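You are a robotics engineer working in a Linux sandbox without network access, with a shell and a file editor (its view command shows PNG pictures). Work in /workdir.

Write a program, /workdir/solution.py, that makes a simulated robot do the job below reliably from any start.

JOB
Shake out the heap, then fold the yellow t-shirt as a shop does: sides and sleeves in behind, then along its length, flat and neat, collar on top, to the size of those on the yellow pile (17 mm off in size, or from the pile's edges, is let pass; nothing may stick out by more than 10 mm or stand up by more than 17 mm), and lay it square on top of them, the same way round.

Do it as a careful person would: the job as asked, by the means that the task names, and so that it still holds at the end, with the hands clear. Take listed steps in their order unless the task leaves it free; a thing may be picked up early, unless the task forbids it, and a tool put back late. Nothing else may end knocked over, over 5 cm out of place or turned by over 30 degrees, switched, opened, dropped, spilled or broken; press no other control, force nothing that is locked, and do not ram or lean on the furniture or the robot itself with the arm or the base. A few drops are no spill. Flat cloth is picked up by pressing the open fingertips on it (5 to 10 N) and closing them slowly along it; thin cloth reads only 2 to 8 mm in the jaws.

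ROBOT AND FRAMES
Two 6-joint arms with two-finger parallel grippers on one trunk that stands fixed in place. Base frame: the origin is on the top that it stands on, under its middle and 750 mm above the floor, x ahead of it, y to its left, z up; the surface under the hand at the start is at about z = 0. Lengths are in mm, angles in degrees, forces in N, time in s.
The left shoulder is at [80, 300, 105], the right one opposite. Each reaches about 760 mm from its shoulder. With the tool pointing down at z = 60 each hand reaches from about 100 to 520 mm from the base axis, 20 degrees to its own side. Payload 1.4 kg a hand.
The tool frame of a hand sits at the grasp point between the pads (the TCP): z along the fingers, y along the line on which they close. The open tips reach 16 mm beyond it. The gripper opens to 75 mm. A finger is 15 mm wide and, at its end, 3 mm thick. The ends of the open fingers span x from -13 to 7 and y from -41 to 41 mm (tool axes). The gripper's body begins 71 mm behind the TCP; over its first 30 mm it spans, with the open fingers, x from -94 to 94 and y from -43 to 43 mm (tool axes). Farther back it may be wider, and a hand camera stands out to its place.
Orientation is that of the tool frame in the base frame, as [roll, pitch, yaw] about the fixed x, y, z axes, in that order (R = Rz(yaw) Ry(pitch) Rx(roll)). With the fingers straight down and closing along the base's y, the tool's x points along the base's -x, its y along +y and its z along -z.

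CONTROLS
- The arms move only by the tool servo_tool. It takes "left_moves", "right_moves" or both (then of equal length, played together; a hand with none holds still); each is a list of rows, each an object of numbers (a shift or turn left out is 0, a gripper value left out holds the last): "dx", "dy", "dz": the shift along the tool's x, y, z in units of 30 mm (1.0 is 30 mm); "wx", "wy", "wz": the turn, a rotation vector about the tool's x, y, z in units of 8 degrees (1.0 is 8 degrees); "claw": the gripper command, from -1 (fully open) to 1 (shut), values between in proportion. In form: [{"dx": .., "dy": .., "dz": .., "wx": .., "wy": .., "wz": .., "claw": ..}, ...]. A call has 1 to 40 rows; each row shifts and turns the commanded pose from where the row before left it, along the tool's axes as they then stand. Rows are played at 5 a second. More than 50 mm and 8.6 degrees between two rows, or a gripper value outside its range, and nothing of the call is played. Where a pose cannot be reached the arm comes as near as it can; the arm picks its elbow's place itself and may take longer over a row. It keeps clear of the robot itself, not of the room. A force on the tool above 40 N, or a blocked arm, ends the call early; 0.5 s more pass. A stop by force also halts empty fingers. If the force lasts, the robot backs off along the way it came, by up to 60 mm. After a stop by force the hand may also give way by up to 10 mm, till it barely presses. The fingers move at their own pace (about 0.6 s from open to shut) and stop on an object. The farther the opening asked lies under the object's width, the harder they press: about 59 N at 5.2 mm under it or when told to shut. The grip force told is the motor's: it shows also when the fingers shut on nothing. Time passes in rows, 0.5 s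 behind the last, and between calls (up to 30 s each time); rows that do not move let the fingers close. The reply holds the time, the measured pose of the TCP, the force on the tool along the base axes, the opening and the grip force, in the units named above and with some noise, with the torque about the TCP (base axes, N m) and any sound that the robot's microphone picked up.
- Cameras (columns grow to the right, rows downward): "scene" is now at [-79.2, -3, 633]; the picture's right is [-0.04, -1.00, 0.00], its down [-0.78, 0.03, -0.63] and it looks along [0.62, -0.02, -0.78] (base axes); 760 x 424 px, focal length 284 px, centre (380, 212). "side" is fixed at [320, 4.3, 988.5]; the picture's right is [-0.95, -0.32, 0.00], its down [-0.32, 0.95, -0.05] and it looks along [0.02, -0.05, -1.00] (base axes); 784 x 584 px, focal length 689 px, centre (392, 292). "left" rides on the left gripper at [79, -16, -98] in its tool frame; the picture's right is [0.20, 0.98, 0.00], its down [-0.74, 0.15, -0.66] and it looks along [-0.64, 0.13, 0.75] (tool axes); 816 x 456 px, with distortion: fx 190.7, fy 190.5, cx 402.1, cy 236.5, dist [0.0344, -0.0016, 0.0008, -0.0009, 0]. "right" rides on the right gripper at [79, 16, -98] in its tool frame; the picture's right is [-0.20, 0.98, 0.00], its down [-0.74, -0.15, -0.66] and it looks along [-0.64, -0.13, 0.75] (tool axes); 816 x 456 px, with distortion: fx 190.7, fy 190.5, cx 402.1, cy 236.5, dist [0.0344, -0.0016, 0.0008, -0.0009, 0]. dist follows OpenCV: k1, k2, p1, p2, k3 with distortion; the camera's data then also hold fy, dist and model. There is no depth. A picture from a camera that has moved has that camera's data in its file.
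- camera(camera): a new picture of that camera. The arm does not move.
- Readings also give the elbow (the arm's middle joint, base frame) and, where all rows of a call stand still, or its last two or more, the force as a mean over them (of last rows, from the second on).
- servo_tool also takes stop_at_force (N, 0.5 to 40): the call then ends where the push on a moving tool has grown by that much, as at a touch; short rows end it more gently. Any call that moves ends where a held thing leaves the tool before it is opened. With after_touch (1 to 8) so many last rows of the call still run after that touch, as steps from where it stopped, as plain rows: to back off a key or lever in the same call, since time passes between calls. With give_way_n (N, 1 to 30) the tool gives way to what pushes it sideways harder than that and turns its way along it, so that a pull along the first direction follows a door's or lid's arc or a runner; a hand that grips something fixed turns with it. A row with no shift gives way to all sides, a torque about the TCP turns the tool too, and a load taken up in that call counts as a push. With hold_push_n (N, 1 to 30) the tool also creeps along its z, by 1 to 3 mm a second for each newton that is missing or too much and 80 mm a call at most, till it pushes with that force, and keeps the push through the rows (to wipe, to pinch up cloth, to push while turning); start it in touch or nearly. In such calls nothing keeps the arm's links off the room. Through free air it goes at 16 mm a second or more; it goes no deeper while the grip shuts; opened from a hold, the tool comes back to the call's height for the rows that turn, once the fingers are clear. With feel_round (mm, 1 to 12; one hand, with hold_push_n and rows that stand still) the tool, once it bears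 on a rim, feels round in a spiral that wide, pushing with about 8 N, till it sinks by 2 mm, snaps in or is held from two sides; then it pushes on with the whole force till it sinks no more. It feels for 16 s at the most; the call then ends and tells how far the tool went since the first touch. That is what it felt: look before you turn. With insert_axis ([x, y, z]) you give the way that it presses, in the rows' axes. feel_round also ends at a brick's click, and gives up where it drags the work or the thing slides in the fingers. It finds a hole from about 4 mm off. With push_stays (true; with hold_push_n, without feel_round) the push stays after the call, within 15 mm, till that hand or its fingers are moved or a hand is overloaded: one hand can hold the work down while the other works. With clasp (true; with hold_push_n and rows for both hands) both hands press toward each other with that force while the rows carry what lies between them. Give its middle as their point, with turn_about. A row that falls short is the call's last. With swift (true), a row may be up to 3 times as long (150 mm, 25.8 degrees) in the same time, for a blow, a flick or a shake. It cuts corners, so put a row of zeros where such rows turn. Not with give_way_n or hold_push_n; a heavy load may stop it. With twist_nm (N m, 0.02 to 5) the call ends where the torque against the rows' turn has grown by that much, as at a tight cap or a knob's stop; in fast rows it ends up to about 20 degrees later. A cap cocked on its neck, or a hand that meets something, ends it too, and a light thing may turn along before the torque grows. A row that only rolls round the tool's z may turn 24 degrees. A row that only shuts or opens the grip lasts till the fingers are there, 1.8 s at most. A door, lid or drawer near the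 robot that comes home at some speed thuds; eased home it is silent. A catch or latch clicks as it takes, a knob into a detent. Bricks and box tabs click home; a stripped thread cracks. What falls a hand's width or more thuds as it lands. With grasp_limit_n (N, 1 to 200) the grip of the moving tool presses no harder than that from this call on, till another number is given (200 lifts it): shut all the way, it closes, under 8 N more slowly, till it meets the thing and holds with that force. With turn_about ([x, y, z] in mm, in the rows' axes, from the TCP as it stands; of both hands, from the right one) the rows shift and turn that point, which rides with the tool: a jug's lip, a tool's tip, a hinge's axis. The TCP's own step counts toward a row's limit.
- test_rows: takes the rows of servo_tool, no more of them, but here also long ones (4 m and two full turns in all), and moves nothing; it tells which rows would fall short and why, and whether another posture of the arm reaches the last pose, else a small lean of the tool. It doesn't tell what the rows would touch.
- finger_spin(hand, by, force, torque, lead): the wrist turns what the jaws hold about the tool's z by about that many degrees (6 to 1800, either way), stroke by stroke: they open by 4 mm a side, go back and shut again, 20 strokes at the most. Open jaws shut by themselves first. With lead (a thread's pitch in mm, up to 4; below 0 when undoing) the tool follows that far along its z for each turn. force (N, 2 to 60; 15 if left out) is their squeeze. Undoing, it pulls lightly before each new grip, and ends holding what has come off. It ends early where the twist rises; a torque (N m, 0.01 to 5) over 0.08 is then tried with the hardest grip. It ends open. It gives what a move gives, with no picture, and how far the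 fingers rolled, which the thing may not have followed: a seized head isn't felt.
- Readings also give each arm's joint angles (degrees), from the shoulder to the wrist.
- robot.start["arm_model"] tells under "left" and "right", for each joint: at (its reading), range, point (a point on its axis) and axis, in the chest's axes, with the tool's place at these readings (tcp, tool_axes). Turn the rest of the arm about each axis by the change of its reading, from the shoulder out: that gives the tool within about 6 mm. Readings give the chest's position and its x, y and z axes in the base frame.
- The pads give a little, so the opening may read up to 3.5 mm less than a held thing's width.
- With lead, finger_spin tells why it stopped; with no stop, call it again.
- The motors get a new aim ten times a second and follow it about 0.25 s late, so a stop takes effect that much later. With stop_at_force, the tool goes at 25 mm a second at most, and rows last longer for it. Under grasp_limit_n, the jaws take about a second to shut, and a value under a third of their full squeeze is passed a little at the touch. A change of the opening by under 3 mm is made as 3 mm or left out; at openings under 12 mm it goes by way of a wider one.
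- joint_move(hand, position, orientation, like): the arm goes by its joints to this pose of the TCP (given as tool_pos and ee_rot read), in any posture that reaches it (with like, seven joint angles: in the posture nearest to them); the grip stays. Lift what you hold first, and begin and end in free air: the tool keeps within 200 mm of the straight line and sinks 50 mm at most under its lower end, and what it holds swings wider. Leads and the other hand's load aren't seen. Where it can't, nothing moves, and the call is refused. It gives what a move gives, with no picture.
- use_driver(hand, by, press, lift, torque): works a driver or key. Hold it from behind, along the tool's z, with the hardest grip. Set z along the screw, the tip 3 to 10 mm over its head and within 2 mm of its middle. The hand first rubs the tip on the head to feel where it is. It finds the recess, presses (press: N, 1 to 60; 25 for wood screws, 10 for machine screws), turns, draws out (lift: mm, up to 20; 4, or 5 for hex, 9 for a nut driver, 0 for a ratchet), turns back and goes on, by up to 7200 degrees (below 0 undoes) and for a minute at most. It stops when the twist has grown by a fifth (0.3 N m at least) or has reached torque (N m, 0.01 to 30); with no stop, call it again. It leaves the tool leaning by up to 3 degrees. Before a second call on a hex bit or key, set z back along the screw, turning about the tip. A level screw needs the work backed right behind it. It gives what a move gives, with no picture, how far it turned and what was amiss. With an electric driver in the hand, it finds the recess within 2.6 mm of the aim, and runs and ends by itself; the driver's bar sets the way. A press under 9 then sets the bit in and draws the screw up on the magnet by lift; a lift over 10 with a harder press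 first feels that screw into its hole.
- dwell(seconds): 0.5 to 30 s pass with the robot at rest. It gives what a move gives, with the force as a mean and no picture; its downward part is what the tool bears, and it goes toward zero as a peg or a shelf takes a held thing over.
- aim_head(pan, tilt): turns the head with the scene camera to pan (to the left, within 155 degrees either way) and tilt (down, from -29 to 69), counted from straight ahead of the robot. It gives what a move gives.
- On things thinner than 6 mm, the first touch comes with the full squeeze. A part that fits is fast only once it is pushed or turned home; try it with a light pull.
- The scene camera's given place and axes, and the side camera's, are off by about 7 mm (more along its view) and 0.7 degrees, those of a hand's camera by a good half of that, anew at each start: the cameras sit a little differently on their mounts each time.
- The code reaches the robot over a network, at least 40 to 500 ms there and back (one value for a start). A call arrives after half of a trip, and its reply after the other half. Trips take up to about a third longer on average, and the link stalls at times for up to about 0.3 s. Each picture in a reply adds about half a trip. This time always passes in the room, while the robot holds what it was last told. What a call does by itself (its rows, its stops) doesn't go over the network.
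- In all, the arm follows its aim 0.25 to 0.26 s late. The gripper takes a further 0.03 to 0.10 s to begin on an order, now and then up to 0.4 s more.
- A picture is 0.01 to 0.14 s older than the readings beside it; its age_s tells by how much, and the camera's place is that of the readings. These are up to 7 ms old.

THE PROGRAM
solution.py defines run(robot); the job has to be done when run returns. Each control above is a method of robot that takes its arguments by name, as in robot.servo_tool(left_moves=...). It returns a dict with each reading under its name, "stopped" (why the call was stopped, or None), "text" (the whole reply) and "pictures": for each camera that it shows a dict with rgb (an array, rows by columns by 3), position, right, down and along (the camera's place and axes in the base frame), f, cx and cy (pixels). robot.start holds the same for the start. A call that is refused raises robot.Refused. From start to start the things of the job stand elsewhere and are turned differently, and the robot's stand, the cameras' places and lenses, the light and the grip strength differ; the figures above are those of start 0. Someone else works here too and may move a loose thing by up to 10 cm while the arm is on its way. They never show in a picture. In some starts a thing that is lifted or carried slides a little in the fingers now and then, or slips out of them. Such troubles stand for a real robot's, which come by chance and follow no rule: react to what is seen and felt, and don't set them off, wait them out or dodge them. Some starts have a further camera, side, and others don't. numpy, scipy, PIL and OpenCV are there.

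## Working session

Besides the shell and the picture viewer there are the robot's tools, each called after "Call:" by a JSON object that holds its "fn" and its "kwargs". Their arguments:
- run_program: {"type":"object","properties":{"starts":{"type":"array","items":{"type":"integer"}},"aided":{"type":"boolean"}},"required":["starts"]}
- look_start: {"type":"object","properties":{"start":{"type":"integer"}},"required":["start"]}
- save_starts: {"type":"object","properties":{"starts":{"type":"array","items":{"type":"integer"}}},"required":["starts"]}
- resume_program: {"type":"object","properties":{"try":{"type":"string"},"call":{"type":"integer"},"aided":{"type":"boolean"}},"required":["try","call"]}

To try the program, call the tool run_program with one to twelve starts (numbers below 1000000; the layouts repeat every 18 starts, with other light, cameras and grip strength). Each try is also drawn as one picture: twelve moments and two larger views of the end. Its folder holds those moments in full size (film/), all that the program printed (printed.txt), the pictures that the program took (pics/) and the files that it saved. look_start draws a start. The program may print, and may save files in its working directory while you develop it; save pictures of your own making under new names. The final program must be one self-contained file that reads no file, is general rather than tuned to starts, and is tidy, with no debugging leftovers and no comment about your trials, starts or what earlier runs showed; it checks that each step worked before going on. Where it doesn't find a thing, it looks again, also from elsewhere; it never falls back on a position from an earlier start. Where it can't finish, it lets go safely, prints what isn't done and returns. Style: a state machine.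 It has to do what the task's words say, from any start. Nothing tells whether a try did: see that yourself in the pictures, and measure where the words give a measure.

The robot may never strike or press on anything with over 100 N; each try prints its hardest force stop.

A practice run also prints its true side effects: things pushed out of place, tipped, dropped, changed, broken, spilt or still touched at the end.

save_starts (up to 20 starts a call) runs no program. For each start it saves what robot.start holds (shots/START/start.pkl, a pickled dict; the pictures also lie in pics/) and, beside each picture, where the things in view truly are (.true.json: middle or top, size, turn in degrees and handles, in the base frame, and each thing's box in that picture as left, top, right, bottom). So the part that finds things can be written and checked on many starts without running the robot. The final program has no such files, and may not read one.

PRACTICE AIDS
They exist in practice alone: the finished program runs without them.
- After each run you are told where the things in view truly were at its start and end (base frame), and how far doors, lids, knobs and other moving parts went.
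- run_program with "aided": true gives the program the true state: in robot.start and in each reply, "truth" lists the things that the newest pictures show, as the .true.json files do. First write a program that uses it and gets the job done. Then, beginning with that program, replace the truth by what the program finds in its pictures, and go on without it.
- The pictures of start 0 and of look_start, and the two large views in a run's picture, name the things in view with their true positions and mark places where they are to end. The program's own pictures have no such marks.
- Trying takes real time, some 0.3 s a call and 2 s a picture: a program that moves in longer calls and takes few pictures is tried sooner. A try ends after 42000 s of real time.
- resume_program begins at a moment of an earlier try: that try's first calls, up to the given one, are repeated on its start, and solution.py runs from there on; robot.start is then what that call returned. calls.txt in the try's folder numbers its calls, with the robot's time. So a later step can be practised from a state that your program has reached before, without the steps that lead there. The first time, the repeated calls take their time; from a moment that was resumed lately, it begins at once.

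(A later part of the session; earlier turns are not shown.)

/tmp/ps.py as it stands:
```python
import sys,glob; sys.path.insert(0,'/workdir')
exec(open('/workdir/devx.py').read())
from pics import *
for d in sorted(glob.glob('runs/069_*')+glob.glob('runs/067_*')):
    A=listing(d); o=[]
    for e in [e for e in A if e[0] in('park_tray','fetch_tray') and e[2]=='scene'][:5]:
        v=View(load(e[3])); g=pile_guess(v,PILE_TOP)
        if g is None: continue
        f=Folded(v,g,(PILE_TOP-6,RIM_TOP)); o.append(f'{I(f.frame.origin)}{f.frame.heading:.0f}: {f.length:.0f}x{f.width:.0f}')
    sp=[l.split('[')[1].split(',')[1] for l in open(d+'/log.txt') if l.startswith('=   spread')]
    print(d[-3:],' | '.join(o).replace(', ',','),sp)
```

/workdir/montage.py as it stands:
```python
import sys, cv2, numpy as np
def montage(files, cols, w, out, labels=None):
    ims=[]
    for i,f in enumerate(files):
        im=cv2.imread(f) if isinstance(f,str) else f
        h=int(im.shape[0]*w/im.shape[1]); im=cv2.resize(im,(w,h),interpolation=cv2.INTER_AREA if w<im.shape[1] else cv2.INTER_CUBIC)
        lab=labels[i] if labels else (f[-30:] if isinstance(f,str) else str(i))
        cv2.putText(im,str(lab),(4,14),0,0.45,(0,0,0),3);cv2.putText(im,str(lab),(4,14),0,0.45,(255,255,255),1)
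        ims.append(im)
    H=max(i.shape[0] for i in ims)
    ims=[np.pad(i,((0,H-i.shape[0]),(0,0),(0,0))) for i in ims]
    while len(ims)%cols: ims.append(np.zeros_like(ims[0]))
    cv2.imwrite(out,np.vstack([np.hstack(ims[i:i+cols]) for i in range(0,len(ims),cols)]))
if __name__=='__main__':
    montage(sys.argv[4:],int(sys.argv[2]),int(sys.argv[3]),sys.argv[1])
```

View /workdir/v/a.png

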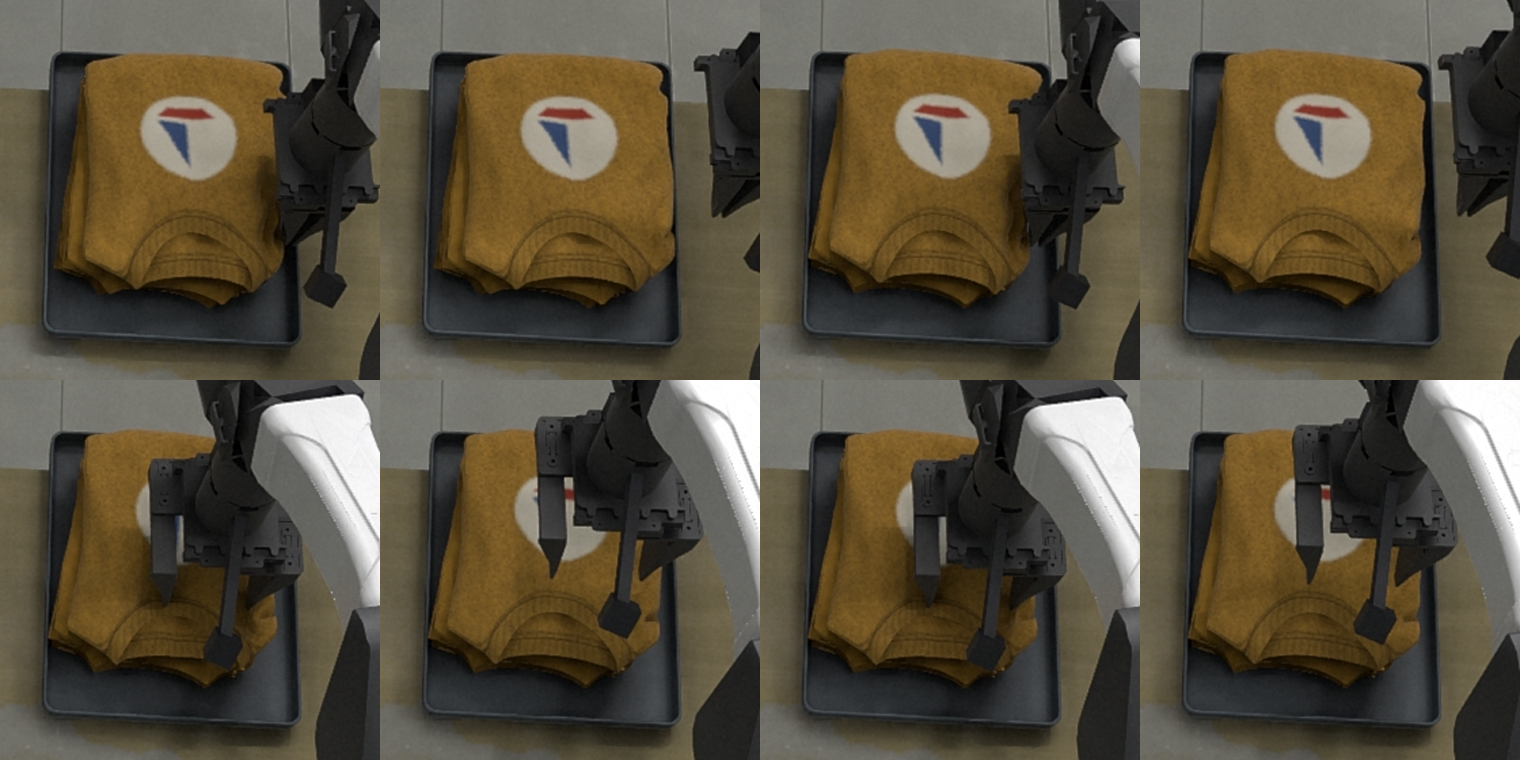

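```bash
cd /workdir && cat /tmp/neck.py; python /tmp/neck.py 067; python /tmp/neck.py 069; cat /tmp/t.py; cat pics.py
```

```text
import sys,glob,json,re,numpy as np
for run in sys.argv[1:]:
  for d in sorted(glob.glob(f'runs/{run}_start*')):
    L=open(d+'/log.txt').read().split('\n')
    for i,l in enumerate(L):
        if not l.startswith('= check_stack'): continue
        T=[json.loads(x.split('TRUTH ')[1]) for x in L[i:i+7] if 'TRUTH' in x]
        if len(T)<2: continue
        s=T[0]; p=max([t for t in T if t['name'].startswith('folded')],key=lambda t:t['centre'][2]); a=np.radians(p['yaw']-90); R=np.array([[np.cos(a),-np.sin(a)],[np.sin(a),np.cos(a)]])
        f=lambda P:np.round((np.array(P)[...,:2]-p['centre'][:2])@R).astype(int).tolist()
        j=max(k for k in range(i) if L[k].startswith('= stack t'))
        j0=max(k for k in range(i) if L[k].startswith('= sight_pile t'))
        print(d[-3:],'far',f(s['corners'])[2:], [x[4:] for x in L[j0:i] if x.startswith('=   f')])
        k=[k for k in range(j,i) if 'across' in L[k]][0]
        for x in L[k:i+2]:
            m=re.search(r' n(\[.*?\])',x)
            if m: print('     neck',f(eval(m[1])),eval(m[1])[2],end='')
            m=re.findall(r'\| ([lr])\d+ (\[.*?\]) e(\[.*?\]).*? g([\d.]+)',x)
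            if len(m)==2 and eval(m[0][1])[2]<120: print('   hands',[(h,f(eval(q)),eval(q)[2],e,g) for h,q,e,g in m],end='')
        print()
216 far [[125, -91], [119, 79]] ['felt right [4, -11] -4', 'felt left [-3, -2] 1', 'fold end [-106, 63]', 'fold end [-105, -63]']
     neck [-111, 10] 72   hands [('l', [75, 70], 88, '[214,-1,-188]', '6.5'), ('r', [80, -63], 81, '[211,2,-190]', '7.1')]     neck [-90, -7] 50     neck [-80, -14] 50     neck [-81, -15] 47     neck [-81, -15] 47
216 far [[116, -85], [117, 71]] ['felt right [2, -10] -2', 'felt left [-1, -2] 1', 'fold end [-105, 62]', 'fold end [-105, -63]']
     neck [-111, 1] 77   hands [('l', [80, 68], 86, '[214,-6,-190]', '6.5'), ('r', [79, -62], 83, '[211,-3,-190]', '7.5')]     neck [-89, -14] 57     neck [-89, -14] 55     neck [-90, -16] 51     neck [-90, -16] 51
217 far [[121, -85], [123, 99]] ['felt right [10, -9] -6', 'felt left [7, 2] 0', 'fold end [-106, 68]', 'fold end [-105, -65]']
     neck [-110, 3] 87   hands [('l', [75, 69], 86, '[209,1,-189]', '7.4'), ('r', [75, -72], 78, '[206,7,-191]', '7.0')]     neck [-89, -2] 54     neck [-82, 6] 54     neck [-82, 4] 53     neck [-82, 4] 53
217 far [[111, -80], [112, 90]] ['felt right [9, -11] -6', 'felt left [6, 2] -2', 'fold end [-101, 66]', 'fold end [-102, -67]']
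     neck [-122, 27] 74   hands [('l', [70, 67], 86, '[205,-2,-187]', '7.6'), ('r', [73, -72], 79, '[205,11,-190]', '6.4')]     neck [-98, 26] 52     neck [-96, 25] 52     neck [-96, 24] 47     neck [-96, 24] 47
223 far [[166, -93], [131, 82]] ['felt right [-9, -17] -4', 'felt right [-7, -19] -6', 'felt left [-14, -21] 7', 'felt left [-15, -18] 9', 'fold end [-111, 70]', 'fold end [-106, -67]']
     neck [-121, -52] 91   hands [('l', [59, 62], 98, '[205,15,-186]', '7.5'), ('r', [78, -66], 81, '[205,20,-187]', '8.1')]     neck [-79, -47] 47     neck [-47, -58] 47     neck [-48, -60] 47     neck [-48, -60] 47
223 far [[135, -81], [110, 88]] ['felt right [-7, -18] -6', 'felt right [-6, -20] -7', 'felt left [-13, -21] 7', 'felt left [-14, -18] 8', 'fold end [-103, 70]', 'fold end [-104, -67]']
     neck [-108, -23] 89   hands [('l', [60, 66], 98, '[209,16,-185]', '7.0'), ('r', [79, -60], 79, '[209,21,-189]', '7.3')]     neck [-84, -20] 47     neck [-76, -19] 47     neck [-76, -16] 47     neck [-76, -16] 47
224 far [[115, 80], [-81, 95]] ['felt right [17, 1] -6', 'felt left [12, 6] 2', 'fold end [-103, 68]', 'fold end [-105, -69]']
     neck [-115, 9] 77   hands [('l', [70, 67], 92, '[210,7,-185]', '7.0'), ('r', [78, -72], 79, '[209,10,-190]', '7.6')]     neck [-90, 15] 52     neck [-88, 13] 53     neck [-89, 15] 48     neck [-89, 15] 48
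224 far [[129, -93], [120, 82]] ['felt right [16, 1] -5', 'felt left [9, 6] 6', 'fold end [-101, 68]', 'fold end [-97, -66]']
     neck [-129, 15] 65   hands [('l', [66, 66], 92, '[206,2,-189]', '6.7'), ('r', [77, -73], 81, '[208,2,-189]', '6.7')]     neck [-109, 4] 47     neck [-94, 7] 47     neck [-95, 4] 47     neck [-95, 4] 47
229 far [[130, -85], [129, 84]] ['felt right [23, -12] -4', 'felt right [25, -12] -6', 'felt left [20, -15] 6', 'felt left [17, -13] 9', 'fold end [-104, 63]', 'fold end [-103, -60]']
     neck [-100, -7] 75   hands [('l', [62, 58], 99, '[200,-4,-185]', '7.8'), ('r', [71, -60], 85, '[199,1,-185]', '7.3')]     neck [-79, -6] 47     neck [-72, -6] 47     neck [-72, -7] 47     neck [-72, -7] 47
232 far [[119, -65], [105, 95]] ['felt right [4, -7] -2', 'felt left [6, 0] 0', 'fold end [-102, 61]', 'fold end [-103, -62]']
     neck [-139, 5] 71   hands [('l', [63, 62], 92, '[199,19,-183]', '7.1'), ('r', [70, -63], 84, '[199,28,-189]', '7.1')]     neck [-107, 9] 48     neck [-106, 10] 47     neck [-109, 8] 47     neck [-109, 8] 47
233 far [[148, -97], [130, 93]] ['felt right [9, 10] -1', 'felt left [11, 14] -4', 'felt left [12, 15] -4', 'fold end [-101, 73]', 'fold end [-96, -77]', 'fold end [-99, 74]', 'fold end [-98, -76]']
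     neck [-120, -12] 77   hands [('l', [76, 76], 82, '[209,1,-189]', '7.3'), ('r', [78, -73], 86, '[209,7,-188]', '8.2')]     neck [-92, -22] 47     neck [-66, -21] 47     neck [-65, -22] 47     neck [-65, -22] 47
234 far [[109, 80], [-96, 99]] ['felt right [0, -9] -2', 'felt left [-1, -3] 1', 'fold end [-99, 70]', 'fold end [-103, -76]']
     neck [-131, 10] 67   hands [('l', [67, 70], 87, '[201,-6,-189]', '6.6'), ('r', [70, -71], 84, '[200,5,-188]', '6.9')]     neck [-110, 14] 47     neck [-104, 9] 47     neck [-106, 10] 47     neck [-106, 10] 47
239 far [[106, 75], [-85, 105]] ['felt right [2, -5] -5', 'felt left [0, -1] 7', 'fold end [-103, 60]', 'fold end [-102, -62]']
     neck [-125, 13] 65   hands [('l', [65, 54], 92, '[202,-8,-190]', '7.0'), ('r', [69, -64], 80, '[203,-2,-190]', '7.0')]     neck [-105, 7] 47     neck [-104, 6] 47     neck [-103, 8] 47     neck [-103, 8] 47
241 far [[104, -89], [106, 81]] ['felt right [9, -17] -4', 'felt right [10, -18] -5', 'felt left [4, -16] 9', 'fold end [-105, 65]', 'fold end [-104, -66]']
     neck [-116, -8] 53   hands [('l', [60, 61], 94, '[199,4,-189]', '7.6'), ('r', [70, -69], 82, '[199,6,-188]', '7.0')]     neck [-112, -2] 52     neck [-113, 0] 51     neck [-114, 6] 44     neck [-114, 6] 44
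242 far [[110, -93], [119, 77]] ['felt right [18, -9] -5', 'felt right [19, -9] -6', 'felt left [12, -6] 4', 'fold end [-103, 64]', 'fold end [-101, -66]']
     neck [-111, -2] 74   hands [('l', [69, 61], 94, '[207,4,-186]', '8.0'), ('r', [72, -74], 80, '[204,7,-189]', '8.0')]     neck [-91, 5] 49     neck [-94, 5] 48     neck [-96, 3] 47     neck [-96, 3] 47
244 far [[119, 82], [-89, 86]] ['felt right [5, -13] 0', 'felt left [1, -3] 1', 'fold end [-100, 63]', 'fold end [-106, -63]']
     neck [-118, 25] 66   hands [('l', [67, 62], 90, '[206,-6,-186]', '7.8'), ('r', [75, -67], 87, '[209,5,-188]', '6.4')]     neck [-92, 11] 48     neck [-94, 13] 47     neck [-87, 16] 48     neck [-87, 16] 48
245 far [[111, -73], [106, 78]] ['felt right [10, -4] -2', 'felt left [13, 13] -12', 'felt left [13, 11] -12', 'fold end [-108, 60]', 'fold end [-107, -60]']
     neck [-128, 21] 56   hands [('l', [77, 71], 74, '[210,-6,-189]', '7.3'), ('r', [80, -54], 85, '[212,7,-188]', '6.9')]     neck [-106, 5] 47     neck [-105, 6] 47     neck [-106, 9] 47     neck [-106, 9] 47
249 far [[113, -83], [95, 87]] ['felt right [5, 4] -3', 'felt left [1, 6] 2', 'fold end [-99, 71]', 'fold end [-103, -64]']
     neck [-123, -8] 74   hands [('l', [70, 64], 91, '[208,-2,-187]', '6.6'), ('r', [71, -66], 84, '[205,7,-188]', '7.3')]     neck [-90, -19] 56     neck [-91, -20] 55     neck [-92, -24] 50     neck [-92, -24] 50
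import sys; sys.path.insert(0,'/workdir')
from pics import *
ims=[];lab=[]
for n in sys.argv[1].split(','):
    A=listing('runs/'+n.replace('_','_start'))
    S=[e for e in A if e[0] in sys.argv[2].split(',') and e[2] in sys.argv[3].split(',')]
    S=S[eval('slice(%s)'%sys.argv[4])] if len(sys.argv)>4 else S
    ims+=[np.clip(top(load(e[3]),(60,620),(-280,280),4,1.0)*1.2,0,255).astype(np.uint8) for e in S]; lab+=[n[4:]+e[0]+e[4][:6] for e in S]
montage(ims,6,330,'v/a.png',lab)
"""pictures of a run by state: usage pics.py RUN STATE CAMERA which(last/first/all) [starts] [max]"""
import sys,glob,re,cv2,numpy as np
from montage import montage
from vis import load,top
def listing(d):
    """(state, visit, camera, file, log line) for every picture"""
    txt=open(d+'/log.txt').read()
    files={c:sorted(glob.glob(d+f'/pics/*_{c}.png')) for c in ('scene','side','left','right')}
    files={c:f[max(len(f)-txt.count('] camera '+c),0):] for c,f in files.items()}
    out=[]; state=None; visit=0
    for l in open(d+'/log.txt'):
        m=re.match(r'= (\w+) t=',l)
        if m: state=m[1]; visit+=1
        m=re.search(r'\] camera (\w+)',l)
        if m and files[m[1]]: out.append((state,visit,m[1],files[m[1]].pop(0),l))
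    return out
def dirs(run): return sorted(glob.glob(f'runs/{run}_*'),key=lambda s:int(s.split('start')[-1].split('_')[0]))
```

```bash
cd /workdir && cat src/c_vision.py
```

```text
# ------------------------------------------------------------------ seeing

PILE_TOP, STACK_TOP, RIM_TOP, TRAY_MARGIN = 46.0, 69.0, 22.0, 25.0


class Frame:
    """A place on the table with a heading: u runs along the heading, v to its left."""

    def __init__(self, origin, heading=0.0):
        self.origin, self.heading = np.array(origin[:2], float), float(heading)

    def place(self, uv):
        return self.origin + np.asarray(uv, float) @ turn2(self.heading).T

    def local(self, xy):
        return (np.asarray(xy, float)[..., :2] - self.origin) @ turn2(self.heading)

    def point(self, u, v, z):
        return at(self.place([u, v]), z)

    def moved(self, u, v, turn=0.0):
        return Frame(self.place([u, v]), self.heading + turn)

    def near(self, other, distance, turn):
        return np.linalg.norm(self.origin - other.origin) < distance and abs(wrap(self.heading - other.heading)) < turn

    def box(self, half_length, half_width):
        return self.place(np.array([[1, 1], [1, -1], [-1, -1], [-1, 1]]) * [half_length, half_width])


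BASE = Frame((0, 0))


def raster(first, second, step):
    return np.stack(np.meshgrid(np.arange(*first, step), np.arange(*second, step), indexing="ij"), -1)


def raised(xy, z):
    return np.concatenate([xy, np.broadcast_to(z, xy.shape[:-1])[..., None]], -1)


def pieces(mask, least=1):
    """The connected pieces of a mask, the largest first."""
    labels, _ = ndimage.label(mask)
    sizes = np.bincount(labels.ravel())[1:]
    return [labels == k + 1 for k in np.argsort(-sizes)[:8] if sizes[k] >= least]


class View:
    """A picture, sorted by colour into yellow cloth (with its print), wood and dark things."""

    def __init__(self, picture):
        self.picture = picture
        self.position = np.array(picture["position"], float)
        self.axes = np.array([picture["right"], picture["down"], picture["along"]], float)
        rgb = cv2.GaussianBlur(picture["rgb"][..., :3].astype(np.float32), (0, 0), 0.7) + 6
        warmth, redness = np.log(rgb[..., 0] / rgb[..., 2]), np.log(rgb[..., 0] / rgb[..., 1])
        self.light = rgb.mean(-1)
        vivid = warmth[warmth > 0.85]
        level = np.clip(np.median(vivid) - 0.33, 0.6, 0.9) if vivid.size > 300 else 0.72
        yellow = ndimage.binary_opening((warmth > level) & (redness < 0.6 * warmth), np.ones((2, 2)))
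        self.wood = (warmth > level - 0.55) & (warmth < level - 0.1) & (redness < 0.3 * warmth + 0.04)
        if yellow.any():
            sheen = (warmth > level - 0.24) & (redness > np.median(redness[yellow]) - 0.09) & (redness < 0.6 * warmth)
            yellow = ndimage.binary_dilation(yellow, iterations=4, mask=sheen)
        self.dark = (warmth < level - 0.45) & (self.light < 0.8 * np.median(self.light[self.wood | yellow]))
        self.print = np.zeros_like(yellow)
        for hole in pieces(ndimage.binary_fill_holes(yellow) & ~yellow, 30):
            white = np.median(self.light[hole]) > 0.85 * np.median(self.light[yellow])
            with_blue = np.median(warmth[hole]) - warmth[hole].min() > 0.3
            self.print |= hole & white & with_blue
        self.cloth = yellow | self.print

    def pixels(self, points):
        p = self.picture
        x, y, z = np.moveaxis((points - self.position) @ self.axes.T, -1, 0)
        x, y = x / np.maximum(z, 1e-3), y / np.maximum(z, 1e-3)
        k1, k2, p1, p2, k3 = p["dist"] if p.get("dist") is not None else np.zeros(5)
        r2 = np.minimum(x * x + y * y, 9.0)
        scale = 1 + r2 * (k1 + r2 * (k2 + r2 * k3))
        u = p["cx"] + p["f"] * (x * scale + 2 * p1 * x * y + p2 * (r2 + 2 * x * x))
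        v = p["cy"] + (p.get("fy") or p["f"]) * (y * scale + p1 * (r2 + 2 * y * y) + 2 * p2 * x * y)
        return np.where((z > 1)[..., None], np.clip(np.stack([u, v], -1) - 0.5, -9e3, 9e3), -9e3).astype(np.float32)

    def sample(self, image, points):
        pixels = self.pixels(points).reshape(len(points), -1, 2)
        return cv2.remap(image.astype(np.float32), pixels, None, cv2.INTER_LINEAR).reshape(points.shape[:-1])

    def shows(self, mask, points):
        return self.sample(mask, points) > 0.5

    def covers(self, points):
        return self.shows(np.ones_like(self.light), points)

    def plainness(self, points):
        """1 where cloth without a print shows, -1 elsewhere."""
        return 2 * self.sample(self.cloth & ~self.print, points) - 1

    def ignore(self, points):
        """Takes no cloth from the part of the picture that these points span."""
        if ((points - self.position) @ self.axes[2]).min() > 20:
            spanned = np.zeros(self.light.shape, np.uint8)
            cv2.fillConvexPoly(spanned, cv2.convexHull(np.round(self.pixels(points)).astype(np.int32)), 1)
            self.cloth, self.print = self.cloth & (spanned == 0), self.print & (spanned == 0)


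class HandView(View):
    """A picture of a hand's camera, with the place of that hand's fingers."""

    def __init__(self, picture, tcp, frame, opening):
        super().__init__(picture)
        self.eye, self.frame, self.opening = (self.position - tcp) @ frame, frame, opening

    def covers(self, points):
        rays = (points - self.position) @ self.frame
        crossing = self.eye + rays * ((7.0 - self.eye[0]) / np.minimum(rays[..., 0], -1e-3))[..., None]
        out, back = abs(crossing[..., 1]) - self.opening / 2, TIP - crossing[..., 2]
        hidden = (back > -7) & (out < 9 + 0.8 * back) & ((out > -7 - 0.1 * back) | (back > 50))
        return super().covers(points) & ~hidden


class Shape:
    """A silhouette as a mask on a raster, with ways to measure its outline."""

    def __init__(self, mask, grid, marked=None):
        self.mask, self.grid = mask, grid
        self.step = grid[1, 0, 0] - grid[0, 0, 0]
        self.points = grid[mask]
        self.area = len(self.points) * self.step ** 2
        self.marks = grid[mask & marked] if marked is not None else grid[:0, 0]
        self.print_area = len(self.marks) * self.step ** 2

    def extent(self, axis):
        return self.points[:, axis].min(), self.points[:, axis].max()

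    def tip(self, way, depth=4.0):
        """The point that lies farthest in a direction."""
        along = self.points @ unit(way)
        outer = self.points[along > along.max() - depth]
        middle = outer[np.argmin(np.linalg.norm(outer - np.median(outer, 0), axis=1))]
        return middle + (along.max() - middle @ unit(way)) * unit(way)

    def core(self):
        """The middle of the part that lies deepest inside."""
        depth = ndimage.distance_transform_edt(np.pad(self.mask, 1))[1:-1, 1:-1]
        return self.grid[pieces(depth > 0.6 * depth.max())[0]].mean(0)

    def inward(self, point, reach=45.0):
        """The direction from a point of the outline into the cloth near it."""
        return unit(self.points[np.linalg.norm(self.points - point, axis=1) < reach].mean(0) - point)

    def border(self, axis, sign, low, high):
        """The outermost points along an axis, for the stretch of the other axis from low to high."""
        mask, grid = (self.mask, self.grid) if axis == 1 else (self.mask.T, self.grid.swapaxes(0, 1))
        mask, grid = (mask[:, ::-1], grid[:, ::-1]) if sign > 0 else (mask, grid)
        lines = np.flatnonzero(mask.any(1) & (grid[:, 0, 1 - axis] >= low) & (grid[:, 0, 1 - axis] <= high))
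        if len(lines) < 3:
            raise Trouble("an edge is not where it was expected")
        return grid[lines, mask[lines].argmax(1)] + sign * self.step / 2 * np.eye(2)[axis]

    def edge(self, axis, sign, low, high):
        """A straight edge: its place at the middle of the stretch, and its slope."""
        points = self.border(axis, sign, low, high)
        along, across = points[:, 1 - axis] - (low + high) / 2, points[:, axis]
        half = len(points) // 2
        slope = np.median((across[-half:] - across[:half]) / (along[-half:] - along[:half]))
        return float(np.median(across - slope * along)), float(slope)

    def width(self, low, high):
        return self.edge(1, 1, low, high)[0] - self.edge(1, -1, low, high)[0]

    def bulge(self, axis, sign, low, high):
        """How far anything sticks out of a straight edge."""
        place, slope = self.edge(axis, sign, low, high)
        points = self.border(axis, sign, low - 30, high + 30)
        line = place + np.clip(slope, -0.07, 0.07) * (points[:, 1 - axis] - (low + high) / 2)
        return (sign * (points[:, axis] - line)).max()


class Drape(Shape):
    """The silhouette of cloth that hangs from a height, as v and z, and the straight line that its lower edge follows."""

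    def __init__(self, mask, grid, marked, top):
        super().__init__(mask, grid, marked)
        self.top = top

        def band(tilt, low, high):
            v, z = ((self.points - [0, top]) @ turn2(tilt)).T
            bottom = np.percentile(z, 0.3)
            return v[(z >= bottom + low) & (z < bottom + high)], -bottom

        self.tilt = max(np.arange(-40.0, 41.0, 2.0), key=lambda tilt: len(band(tilt, 0, 32)[0]))
        edge, self.depth = band(self.tilt, 0, 32)
        self.breadth = 6.0 * len(np.unique(np.round(edge / 6)))
        self.middle = (edge.min() + edge.max()) / 2
        self.overhang = np.ptp(band(self.tilt, 0, 110)[0]) - self.breadth

    def depths(self):
        """How far down the cloth reaches, at some places near its middle."""
        return np.array([self.top - self.points[abs(self.points[:, 0] - v) < 8, 1].min(initial=self.top)
                         for v in np.arange(-100, 101, 40)])

    def print_depth(self):
        """How far down the print hangs, or None where it does not show."""
        return self.top - self.marks[:, 1].mean() if self.print_area > 2000 else None


def lying(view, frame, u_range, v_range, heights=(4.0,), step=2.0, least=3000.0):
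    """The largest piece of cloth in a part of a frame; of a thick thing, what shows at all the heights."""
    grid = raster(u_range, v_range, step)
    mask = np.all([view.shows(view.cloth, raised(frame.place(grid), z)) for z in heights], 0)
    found = pieces(mask, least / step ** 2)
    if not found:
        raise Trouble("no cloth is seen on the table")
    return Shape(found[0], grid, view.shows(view.print, raised(frame.place(grid), max(heights))))


def hanging(view, frame, v_range, top):
    """The cloth that hangs in the upright plane u = 0 of a frame, as v and height."""
    grid = raster(v_range, (-40.0, top), 3.0)
    points = raised(frame.place(grid[..., :1] * [0, 1]), grid[..., 1])
    found = [piece for piece in pieces(view.shows(view.cloth, points), 400) if grid[piece][:, 1].max() > top - 90]
    if not found:
        raise Trouble("no cloth hangs from the hand")
    return Drape(found[0], grid, view.shows(view.print, points), top)


def table_edges(views):
    """The four edges of the table top, each as its outward normal and its distance from the origin."""
    grid = raster((-900.0, 900.0), (-900.0, 900.0), 6.0)
    radius, floor = np.linalg.norm(grid, axis=-1), raised(grid, 0.0)
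    seen = np.any([view.covers(floor) for view in views], 0) & (radius < 900)
    wood = ndimage.binary_opening(np.any([view.shows(view.wood, floor) for view in views], 0) & seen, np.ones((5, 5)))
    top = np.any([piece & (radius[piece].min() < 480) for piece in pieces(wood, 300)] + [radius < 20], 0)
    rim = top & ~ndimage.binary_erosion(top) & ndimage.binary_erosion(seen, iterations=3)
    if rim.sum() < 100:
        raise Trouble("the table top is not seen")

    def edge_along(heading):
        inner, outer = np.percentile(grid[top][::5] @ direction(heading), [93, 100])
        counts, bins = np.histogram(grid[rim] @ direction(heading), np.arange(inner, outer + 16, 4))
        counts = np.convolve(counts, [1, 1, 1], "same")
        return counts.max(), bins[counts.argmax()] + 5 if counts.max() > 25 else outer

    heading = max(np.arange(-60.0, 30.0), key=lambda angle: sum(edge_along(angle + 90 * k)[0] ** 2 for k in range(4)))
    return [(direction(heading + 90 * k), float(edge_along(heading + 90 * k)[1])) for k in range(4)]


class Folded:
    """A folded shirt: its frame (at its middle, heading from the collar to the fold), length and width."""

    def __init__(self, view, frame, heights):
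        for _ in range(3):
            shape = lying(view, frame, (-170, 170), (-150, 150), heights, 1.5)
            (near, far), (right, left) = shape.extent(0), shape.extent(1)
            middle = (left + right) / 2
            sides = [shape.edge(1, sign, 0.7 * near + 0.3 * far, 0.1 * near + 0.9 * far) for sign in (1, -1)]
            fold = shape.edge(0, 1, middle - 0.33 * (left - right), middle + 0.33 * (left - right))
            self.length, self.width = fold[0] - near, sides[0][0] - sides[1][0]
            turn = np.degrees(np.arctan(np.median([sides[0][1], sides[1][1], -fold[1]])))
            frame = frame.moved((fold[0] + near) / 2, (sides[0][0] + sides[1][0]) / 2, turn)
        self.frame, self.shape = frame, shape


class Spread:
    """A shirt that lies with its hem toward the robot: its frame (at the hem's middle), length and half width."""

    def __init__(self, view, frame, height=4.0):
        for _ in range(3):
            shape = lying(view, frame, (-70, 520), (-290, 290), (height,))
            hem = shape.edge(0, -1, -55, 55)[0]
            (left, left_slope), (right, right_slope) = (shape.edge(1, sign, hem + 40, hem + 220) for sign in (1, -1))
            self.length, self.half = shape.extent(0)[1] - hem, (left - right) / 2
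            turn = np.degrees(np.arctan((left_slope + right_slope) / 2))
            frame = frame.moved(hem + 130, (left + right) / 2, turn).moved(-130, 0)
        self.frame, self.shape = frame, lying(view, frame, (-70, 520), (-290, 290), (height,))


def pile_guess(view, top):
    """The rough frame of the yellow pile: the piece of cloth with a print on it and a dark tray round it."""
    grid = raster((0.0, 760.0), (-760.0, 760.0), 4.0)
    cloth = view.shows(view.cloth, raised(grid, top - 4)) & view.shows(view.cloth, raised(grid, RIM_TOP))
    dark, marked = view.shows(view.dark, raised(grid, RIM_TOP)), view.shows(view.print, raised(grid, top))
    for piece in pieces(cloth, 25000 / 16):
        away = ndimage.distance_transform_edt(~piece) * 4
        if dark[(away > 6) & (away < 18)].mean() > 0.37 and (piece & marked).sum() > 80:
            middle, _, angle = cv2.minAreaRect(grid[piece].astype(np.float32))
            fold_way = bearing(grid[piece & marked].mean(0) - middle)
            return Frame(middle, fold_way + wrap(4 * (angle - fold_way)) / 4)
    return None
```

```bash
cd /workdir && cat /tmp/hem.py | head -30; python /tmp/hem.py 069; echo; cat /tmp/cuff2.py; python /tmp/cuff2.py; python /tmp/ps.py | tail -30
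```

```text
import sys,glob,json,re,numpy as np
for run in sys.argv[1:]:
  for d in sorted(glob.glob(f'runs/{run}_start*')):
    L=open(d+'/log.txt').read().split('\n')
    for i,l in enumerate(L):
        if l.startswith(('= check_stack','= check_folded','= fold_length')):
            T=[json.loads(x.split('TRUTH ')[1]) for x in L[i:i+7] if 'TRUTH' in x]
            s=T[0]; c=np.array(s['corners'])[:,:2]; m=c.mean(0); e=c[np.argsort(c[:,0])]; ax=e[2:].mean(0)-e[:2].mean(0); ax/=np.linalg.norm(ax); R=np.array([ax,[-ax[1],ax[0]]]).T
            f=lambda P:np.round(np.c_[(np.array(P)[...,:2]-m)@R,np.array(P)[...,2]]).astype(int).tolist()
            print(d[-3:],l[2:14],'corners',f(s['corners']),'hem',f(s['own_corners'][:2]),'cuffs',f(s['own_corners'][2:]),'top',s['top_z'])
234 fold_length  corners [[-203, 68, 4], [-199, -68, 6], [195, -94, 6], [207, 94, 18]] hem [[-185, -18, 19], [-194, 4, 8]] cuffs [[152, -39, 10], [132, 22, 27]] top 41.0
234 check_folded corners [[-88, 87, 17], [-101, -87, 13], [96, -85, 17], [93, 85, 11]] hem [[96, -38, 15], [101, -17, 12]] cuffs [[31, -45, 6], [16, 18, 14]] top 36.0
234 check_stack  corners [[-94, -92, 67], [104, -84, 65], [98, 84, 54], [-108, 92, 50]] hem [[-76, -91, 49], [-85, 35, 47]] cuffs [[-57, -32, 63], [-46, 14, 53]] top 78.0
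234 fold_length  corners [[-208, 64, 6], [-202, -64, 5], [206, -96, 10], [204, 96, 12]] hem [[-173, 24, 30], [-191, 6, 18]] cuffs [[149, 11, 7], [170, 15, 27]] top 44.0
239 fold_length  corners [[-201, -66, 4], [200, -94, 3], [200, 94, 1], [-199, 66, 3]] hem [[-189, -38, 30], [-193, 9, 20]] cuffs [[159, -45, 14], [157, 33, 24]] top 32.0
239 check_folded corners [[-104, -82, 18], [104, -70, 7], [102, 70, 16], [-103, 82, 20]] hem [[98, -16, 3], [106, 0, 2]] cuffs [[26, -44, 6], [29, 43, 10]] top 34.0
239 check_stack  corners [[-91, -102, 60], [95, -78, 53], [94, 78, 59], [-98, 102, 59]] hem [[-102, -67, 52], [-104, 33, 50]] cuffs [[-66, -46, 59], [-61, 40, 59]] top 81.0
241 fold_length  corners [[-206, -75, 7], [201, -87, 6], [209, 87, -15], [-204, 75, 9]] hem [[-199, -42, 30], [-199, 16, 16]] cuffs [[136, -58, 12], [162, -36, 16]] top 31.0
241 check_folded corners [[-102, -87, 16], [90, -90, 9], [105, 90, 7], [-92, 87, 8]] hem [[97, -41, 8], [85, 17, 5]] cuffs [[26, -55, 7], [52, -34, 10]] top 33.0
241 check_stack  corners [[-111, 97, 43], [-105, -97, 47], [110, -85, 61], [106, 85, 54]] hem [[-59, -75, 51], [-72, 49, 52]] cuffs [[-70, -30, 59], [-66, -38, 51]] top 76.0
242 fold_length  corners [[-204, 79, 5], [-202, -79, 10], [194, -91, 11], [212, 91, 9]] hem [[-195, -20, 21], [-198, 30, 13]] cuffs [[157, -18, 15], [156, 31, 32]] top 37.0
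242 check_folded corners [[-99, 83, 18], [-104, -83, 13], [106, -83, 9], [96, 83, 3]] hem [[104, -27, 4], [94, 22, 4]] cuffs [[42, -27, 12], [44, 26, 18]] top 32.0
242 check_stack  corners [[-104, 94, 57], [-98, -94, 56], [99, -85, 59], [103, 85, 61]] hem [[-96, -37, 50], [-91, 53, 53]] cuffs [[-66, -10, 56], [-45, 42, 60]] top 77.0
244 fold_length  corners [[-210, 68, 4], [-214, -68, 10], [212, -73, 7], [211, 73, 4]] hem [[-206, -22, 19], [-210, 7, 23]] cuffs [[134, 45, 10], [127, -13, 29]] top 40.0
244 check_folded corners [[-103, 76, 16], [-104, -76, 15], [102, -67, 8], [105, 67, 6]] hem [[84, -34, 6], [99, 9, 2]] cuffs [[9, 47, 9], [10, -15, 21]] top 38.0
244 check_stack  corners [[-105, -79, 64], [103, -75, 61], [104, 75, 55], [-103, 79, 58]] hem [[-85, -46, 60], [-102, 27, 50]] cuffs [[-24, 65, 57], [-60, -32, 60]] top 79.0
245 fold_length  corners [[-221, 68, 12], [-212, -68, 13], [210, -69, 10], [223, 69, 8]] hem [[-203, -3, 35], [-207, 16, 22]] cuffs [[117, -38, 21], [149, -34, 9]] top 38.0
245 check_folded corners [[-104, 75, 18], [-98, -75, 17], [92, -74, 5], [109, 74, 7]] hem [[80, -15, 4], [102, 18, 3]] cuffs [[-1, -43, 16], [32, -38, 5]] top 35.0
245 check_stack  corners [[-114, 78, 58], [-100, -78, 46], [104, -75, 53], [110, 75, 52]] hem [[-77, -25, 53], [-89, 60, 50]] cuffs [[-15, -47, 60], [-56, -25, 70]] top 80.0
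248 fold_length  corners [[-204, -84, 10], [200, -78, 8], [216, 78, -5], [-212, 84, 7]] hem [[-199, -7, 18], [-206, 24, 16]] cuffs [[145, -16, 6], [146, 54, 21]] top 31.0
248 check_folded corners [[-105, -82, 15], [103, -67, 4], [105, 67, 5], [-103, 82, 20]] hem [[100, -23, 5], [102, 25, 3]] cuffs [[28, -23, 5], [29, 48, 14]] top 43.0
249 fold_length  corners [[-197, 72, 13], [-194, -72, 15], [188, -92, 0], [203, 92, -3]] hem [[-189, -38, 20], [-191, -5, 10]] cuffs [[150, -50, 6], [168, 25, 19]] top 29.0
249 check_folded corners [[-99, 85, 17], [-100, -85, 13], [100, -76, 3], [100, 76, 15]] hem [[109, -32, -7], [104, 2, 5]] cuffs [[11, -52, 6], [35, 27, 12]] top 38.0
249 check_stack  corners [[-92, 92, 55], [-93, -92, 48], [92, -86, 60], [93, 86, 58]] hem [[-105, -43, 54], [-93, 26, 51]] cuffs [[-39, -44, 69], [-39, 29, 67]] top 78.0

import sys,glob,re,numpy as np
rows=[]
for d in sorted(glob.glob('runs/069_*')+glob.glob('runs/067_*')):
    L=open(d+'/log.txt').read().split('\n'); st=None; M={}; last=99
    for i,l in enumerate(L):
        m=re.match(r'= (\w+) t=',l)
        if m: st=m[1]
        if st!='fold_side': continue
        if l.startswith('=   cuff'): c=eval(l[9:].split(']')[0]+']'); h='left' if c[1]>0 else 'right'
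        m=re.match(r'    match (\w+) (\[.*?\]) offset (\[.*?\]) level (\S+) moved (\d+)',l)
        if m: M[m[1]]=(np.array(eval(m[2])),np.array(eval(m[3])),m[4],m[5])
        if '| l' in l and '| r' in l:
            m=re.search(r'\| '+h[0]+r'\d+ (\S+) e\S+ a(\S+) F(\S+) g([\d.]+)/(\d+)',l); g=float(m[4])
            if g<14 and last>20:
                p=np.array(eval(m[1])); xy,off,lv,mv=M[h]; s=1 if h=='left' else -1; e=(p[:2]-xy-off)*[1,s]; a=np.array(eval(m[2]))*[1,s,s]
                rows.append((g,d[-3:],h[0],c,'r',round(np.linalg.norm(xy-[60,300*s])),'err',e.tolist(),'att',a.tolist(),'F',m[3],'off',(off*[1,s]).tolist(),'lvl',lv,'mv',mv))
            last=g
for r in sorted(rows): print(*r)
0.0 216 r [340, -207] r 431 err [7, -4] att [38, -15, -18] F [1,2,4] off [22, 6] lvl 4 mv 14
0.0 225 l [356, 193] r 395 err [6, -4] att [34, -12, -17] F [2,0,3] off [26, 2] lvl -10 mv 11
0.0 232 l [330, 205] r 388 err [8, -5] att [35, -7, -8] F [0,-1,4] off [28, 8] lvl -1 mv 8
0.0 234 r [338, -235] r 418 err [5, 5] att [39, -12, -15] F [-3,-1,6] off [18, 1] lvl 3 mv 6
0.0 234 r [352, -187] r 443 err [7, -5] att [25, -4, -5] F [0,1,5] off [12, 0] lvl 2 mv 5
0.0 246 l [380, 171] r 475 err [5, -6] att [31, -18, -27] F [0,-1,3] off [15, -16] lvl 2 mv 8
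0.0 246 l [384, 171] r 479 err [4, -3] att [34, -12, -17] F [1,0,4] off [14, -16] lvl 1 mv 3
0.0 246 l [390, 175] r 484 err [6, -6] att [35, -22, -30] F [1,0,2] off [14, -21] lvl 3 mv 6
0.0 248 r [324, -235] r 470 err [7, -4] att [27, -32, -44] F [0,1,4] off [12, -32] lvl 2 mv 7
1.1 229 r [340, -191] r 405 err [4, -6] att [20, -3, -1] F [0,0,5] off [28, 14] lvl -2 mv 3
1.2 225 l [354, 195] r 393 err [7, -4] att [35, -8, -10] F [1,0,2] off [28, 2] lvl -12 mv 8
1.5 237 l [336, 211] r 382 err [9, -4] att [20, 0, 7] F [0,0,7] off [6, 0] lvl -5 mv 6
1.6 234 l [332, 223] r 406 err [5, -3] att [34, -11, -14] F [2,0,2] off [12, -10] lvl -4 mv 6
1.6 234 l [370, 189] r 449 err [5, -5] att [30, -3, -2] F [-1,0,5] off [11, -9] lvl -5 mv 4
1.7 224 l [348, 205] r 448 err [1, -4] att [37, -18, -23] F [1,0,2] off [15, 10] lvl 2 mv 2
1.7 226 l [364, 183] r 436 err [1, -3] att [39, -12, -15] F [1,0,2] off [8, 2] lvl -1 mv 4
1.7 233 r [340, -167] r 457 err [5, -5] att [36, -20, -26] F [1,0,2] off [3, -14] lvl 7 mv 8
1.7 245 r [364, -183] r 471 err [5, -5] att [32, -26, -37] F [-1,0,2] off [18, -15] lvl 8 mv 8
1.8 248 r [324, -243] r 472 err [6, -2] att [28, -12, -19] F [2,1,4] off [8, -27] lvl 1 mv 2
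1.8 249 l [332, 237] r 409 err [5, -5] att [20, -2, 1] F [-1,0,5] off [0, 15] lvl -1 mv 2
1.9 234 r [318, -213] r 404 err [6, -5] att [29, -7, -10] F [0,1,4] off [10, 2] lvl 2 mv 2
1.9 242 l [346, 203] r 421 err [7, -3] att [20, -2, -1] F [0,0,5] off [22, 3] lvl 0 mv 2
2.0 220 l [354, 175] r 424 err [8, -5] att [25, -5, -7] F [-1,0,5] off [22, 9] lvl -5 mv 6
2.0 223 r [324, -239] r 386 err [7, -2] att [35, -3, -2] F [2,0,3] off [-4, 20] lvl -2 mv 8
2.0 226 r [348, -209] r 451 err [4, -8] att [28, -13, -22] F [1,0,6] off [3, -14] lvl 10 mv 3
2.0 241 l [320, 245] r 402 err [4, -4] att [20, -3, -3] F [1,-1,7] off [18, -4] lvl 1 mv 2
2.0 244 l [348, 193] r 414 err [7, -3] att [29, -9, -14] F [-1,0,4] off [21, -8] lvl -2 mv 8
2.0 244 r [326, -223] r 435 err [5, -3] att [23, -10, -19] F [-1,1,5] off [9, -2] lvl 8 mv 5
2.0 248 l [274, 231] r 295 err [3, -4] att [1, -2, 22] F [-2,1,8] off [-9, 30] lvl -2 mv 0
2.1 224 r [330, -183] r 404 err [12, -6] att [25, -5, -7] F [2,1,4] off [12, -9] lvl -3 mv 3
2.2 217 l [360, 191] r 430 err [5, -5] att [25, -1, 2] F [0,0,4] off [14, 5] lvl -4 mv 3
2.2 223 l [354, 193] r 442 err [5, -3] att [37, -17, -23] F [2,-1,2] off [14, -28] lvl 7 mv 9
2.2 229 l [320, 229] r 389 err [7, -4] att [33, -14, -20] F [-2,0,5] off [32, 6] lvl 3 mv 5
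2.3 224 r [332, -189] r 405 err [3, -3] att [35, -8, -10] F [0,0,3] off [18, -9] lvl -4 mv 3
2.3 232 l [302, 229] r 354 err [1, -4] att [0, -2, 5] F [0,-1,7] off [12, 4] lvl -2 mv 0
2.3 233 l [360, 195] r 419 err [5, -6] att [20, 0, 6] F [1,0,6] off [0, 18] lvl -5 mv 3
2.3 234 r [338, -237] r 418 err [3, -5] att [24, -8, -14] F [0,1,4] off [10, 2] lvl 2 mv 3
2.3 239 l [324, 239] r 397 err [5, -2] att [15, -2, 0] F [-2,0,7] off [2, 2] lvl -1 mv 0
2.3 245 l [318, 245] r 355 err [2, -3] att [0, -2, 7] F [0,1,7] off [2, 0] lvl -2 mv 0
2.4 216 l [344, 223] r 427 err [6, -6] att [25, -2, 0] F [0,-1,4] off [-10, -9] lvl -4 mv 2
2.4 216 r [306, -233] r 387 err [5, -5] att [15, -2, 0] F [-1,0,7] off [8, 9] lvl -1 mv 7
2.4 223 l [356, 193] r 440 err [8, -2] att [37, -16, -21] F [2,0,3] off [10, -27] lvl 5 mv 5
2.4 223 r [366, -193] r 453 err [8, -4] att [24, -10, -19] F [0,-1,6] off [-5, 18] lvl -0 mv 5
2.5 230 l [276, 223] r 288 err [5, -1] att [1, -2, 20] F [1,1,6] off [-6, -4] lvl -2 mv 3
2.6 225 r [328, -203] r 402 err [10, -7] att [15, -3, -3] F [0,1,5] off [12, 6] lvl -8 mv 6
2.6 242 r [316, -231] r 384 err [6, -5] att [25, -2, 1] F [-1,1,4] off [20, 2] lvl -4 mv 11
2.7 216 r [338, -211] r 428 err [4, -6] att [28, -11, -18] F [1,0,4] off [9, 9] lvl 3 mv 3
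2.7 217 l [344, 201] r 415 err [4, -6] att [20, -5, -9] F [0,-1,5] off [10, 4] lvl -4 mv 3
2.7 217 r [344, -187] r 439 err [1, -6] att [28, -13, -22] F [0,0,5] off [6, 6] lvl -3 mv 4
2.7 248 l [284, 225] r 299 err [4, -4] att [1, -2, 19] F [0,1,8] off [-9, 30] lvl -3 mv 0
2.8 232 r [306, -229] r 411 err [2, -2] att [10, -3, -5] F [0,0,6] off [2, -10] lvl -1 mv 8
2.8 249 r [332, -207] r 424 err [6, -5] att [29, -11, -17] F [1,1,4] off [10, -15] lvl 4 mv 6
2.9 248 r [302, -225] r 462 err [7, -5] att [22, -29, -50] F [0,1,5] off [-3, -32] lvl 1 mv 4
3.1 216 l [366, 193] r 456 err [9, -6] att [25, -3, -3] F [2,0,5] off [-10, -8] lvl -3 mv 0
3.1 239 r [312, -231] r 390 err [2, -5] att [5, -1, 7] F [-1,0,6] off [2, 0] lvl -2 mv 5
3.2 241 r [342, -191] r 408 err [3, -4] att [24, -8, -13] F [-2,0,4] off [24, 4] lvl -1 mv 3
3.5 220 r [314, -221] r 399 err [5, -5] att [15, -3, -3] F [-1,0,6] off [18, 4] lvl -0 mv 8
3.6 248 r [310, -211] r 467 err [5, -5] att [26, -32, -48] F [0,0,4] off [2, -36] lvl 1 mv 5
4.2 217 r [344, -191] r 437 err [2, -7] att [29, -10, -15] F [-1,0,4] off [4, 6] lvl -3 mv 4
4.2 224 l [328, 237] r 421 err [5, -2] att [37, -18, -23] F [0,-1,3] off [9, 16] lvl 1 mv 5
216 [369,-345]22: 222x185 | [308,-394]3: 226x185 | [309,-394]3: 226x185 | [384,-239]1: 226x180 | [386,-240]0: 224x180 [' 156', ' 160']
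217 [317,-423]-5: 221x181 | [318,-425]-5: 221x182 | [391,-219]3: 221x180 | [392,-219]2: 221x180 | [310,-395]1: 220x181 [' 155', ' 199', ' 182', ' 192', ' 157']
220 [339,-261]31: 214x182 | [307,-391]3: 220x181 | [308,-391]3: 218x181 | [386,-217]-0: 218x175 | [385,-218]-0: 220x175 [' 154']
222 [363,-426]19: 229x194 | [361,-426]19: 229x195 []
223 [306,-472]8: 221x188 | [310,-474]8: 226x190 | [371,-222]5: 229x183 | [380,-229]5: 229x184 | [382,-233]7: 225x185 [' 161', ' 160']
224 [323,-448]7: 222x185 | [322,-447]6: 222x185 | [393,-261]1: 220x181 | [394,-265]2: 220x182 | [310,-393]1: 221x183 [' 158', ' 155']
225 [284,-412]-11: 221x182 | [284,-410]-10: 223x182 | [284,-410]-11: 223x182 [' 152']
226 [345,-32]-17: 222x174 | [314,-369]5: 223x186 | [302,-392]7: 220x184 | [302,-392]7: 222x186 | [303,-391]6: 221x185 [' 159']
229 [292,-422]16: 211x178 | [293,-422]12: 214x178 | [388,-240]1: 211x174 | [389,-244]-2: 211x174 | [320,-391]0: 214x178 [' 158']
230 [520,-193]38: 226x191 | [420,-427]23: 226x193 | [419,-427]22: 223x193 | [420,-425]20: 223x193 [' 156']
232 [315,-450]26: 214x185 | [314,-449]24: 212x185 | [371,-224]10: 220x183 | [372,-219]4: 218x179 | [383,-217]8: 220x180 [' 159']
233 [294,-338]26: 217x188 | [290,-335]27: 217x188 | [305,-402]1: 223x188 | [305,-403]3: 223x187 | [393,-242]1: 225x180 [' 151']
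234 [371,-346]22: 223x188 | [310,-396]1: 226x188 | [309,-396]1: 226x187 | [395,-262]0: 226x184 | [395,-263]-1: 226x184 [' 159', ' 159']
236 [317,-401]-17: 226x180 | [309,-401]2: 223x185 | [309,-401]1: 224x185 | [309,-402]3: 224x186 []
237 [328,4]-2: 227x174 | [305,-381]3: 225x185 | [305,-382]2: 226x185 | [306,-381]3: 226x184 [' 159']
239 [294,-225]10: 220x182 | [302,-396]5: 223x184 | [302,-397]6: 221x186 | [393,-226]-1: 220x179 | [394,-229]-2: 220x180 [' 159']
241 [291,-465]6: 217x181 | [291,-467]6: 215x181 | [384,-240]3: 218x178 | [387,-244]1: 217x178 | [317,-387]-1: 220x180 [' 155']
242 [324,-438]8: 223x186 | [327,-436]6: 223x185 | [391,-251]1: 223x182 [' 159']
244 [352,-29]-17: 226x172 | [307,-365]5: 220x181 | [306,-387]-0: 222x181 | [307,-387]-1: 223x182 | [391,-223]-1: 223x179 [' 158', ' 158']
245 [312,-203]-21: 229x175 | [313,-384]4: 228x189 | [313,-385]4: 227x190 | [388,-227]-0: 227x183 [' 159']
246 [383,-208]-2: 227x177 | [310,-399]2: 227x186 | [309,-399]1: 226x186 [' 153']
248 [509,-214]37: 220x189 | [426,-430]21: 223x190 | [425,-430]22: 221x190 | [425,-430]21: 223x189 [' 160', ' 158']
249 [286,-268]-16: 226x178 | [311,-401]0: 226x188 | [312,-402]1: 223x188 | [395,-226]1: 226x183 [' 159']
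251 [310,-325]27: 222x188 | [306,-393]2: 228x188 | [307,-393]2: 226x187 | [306,-393]2: 226x188 []
```

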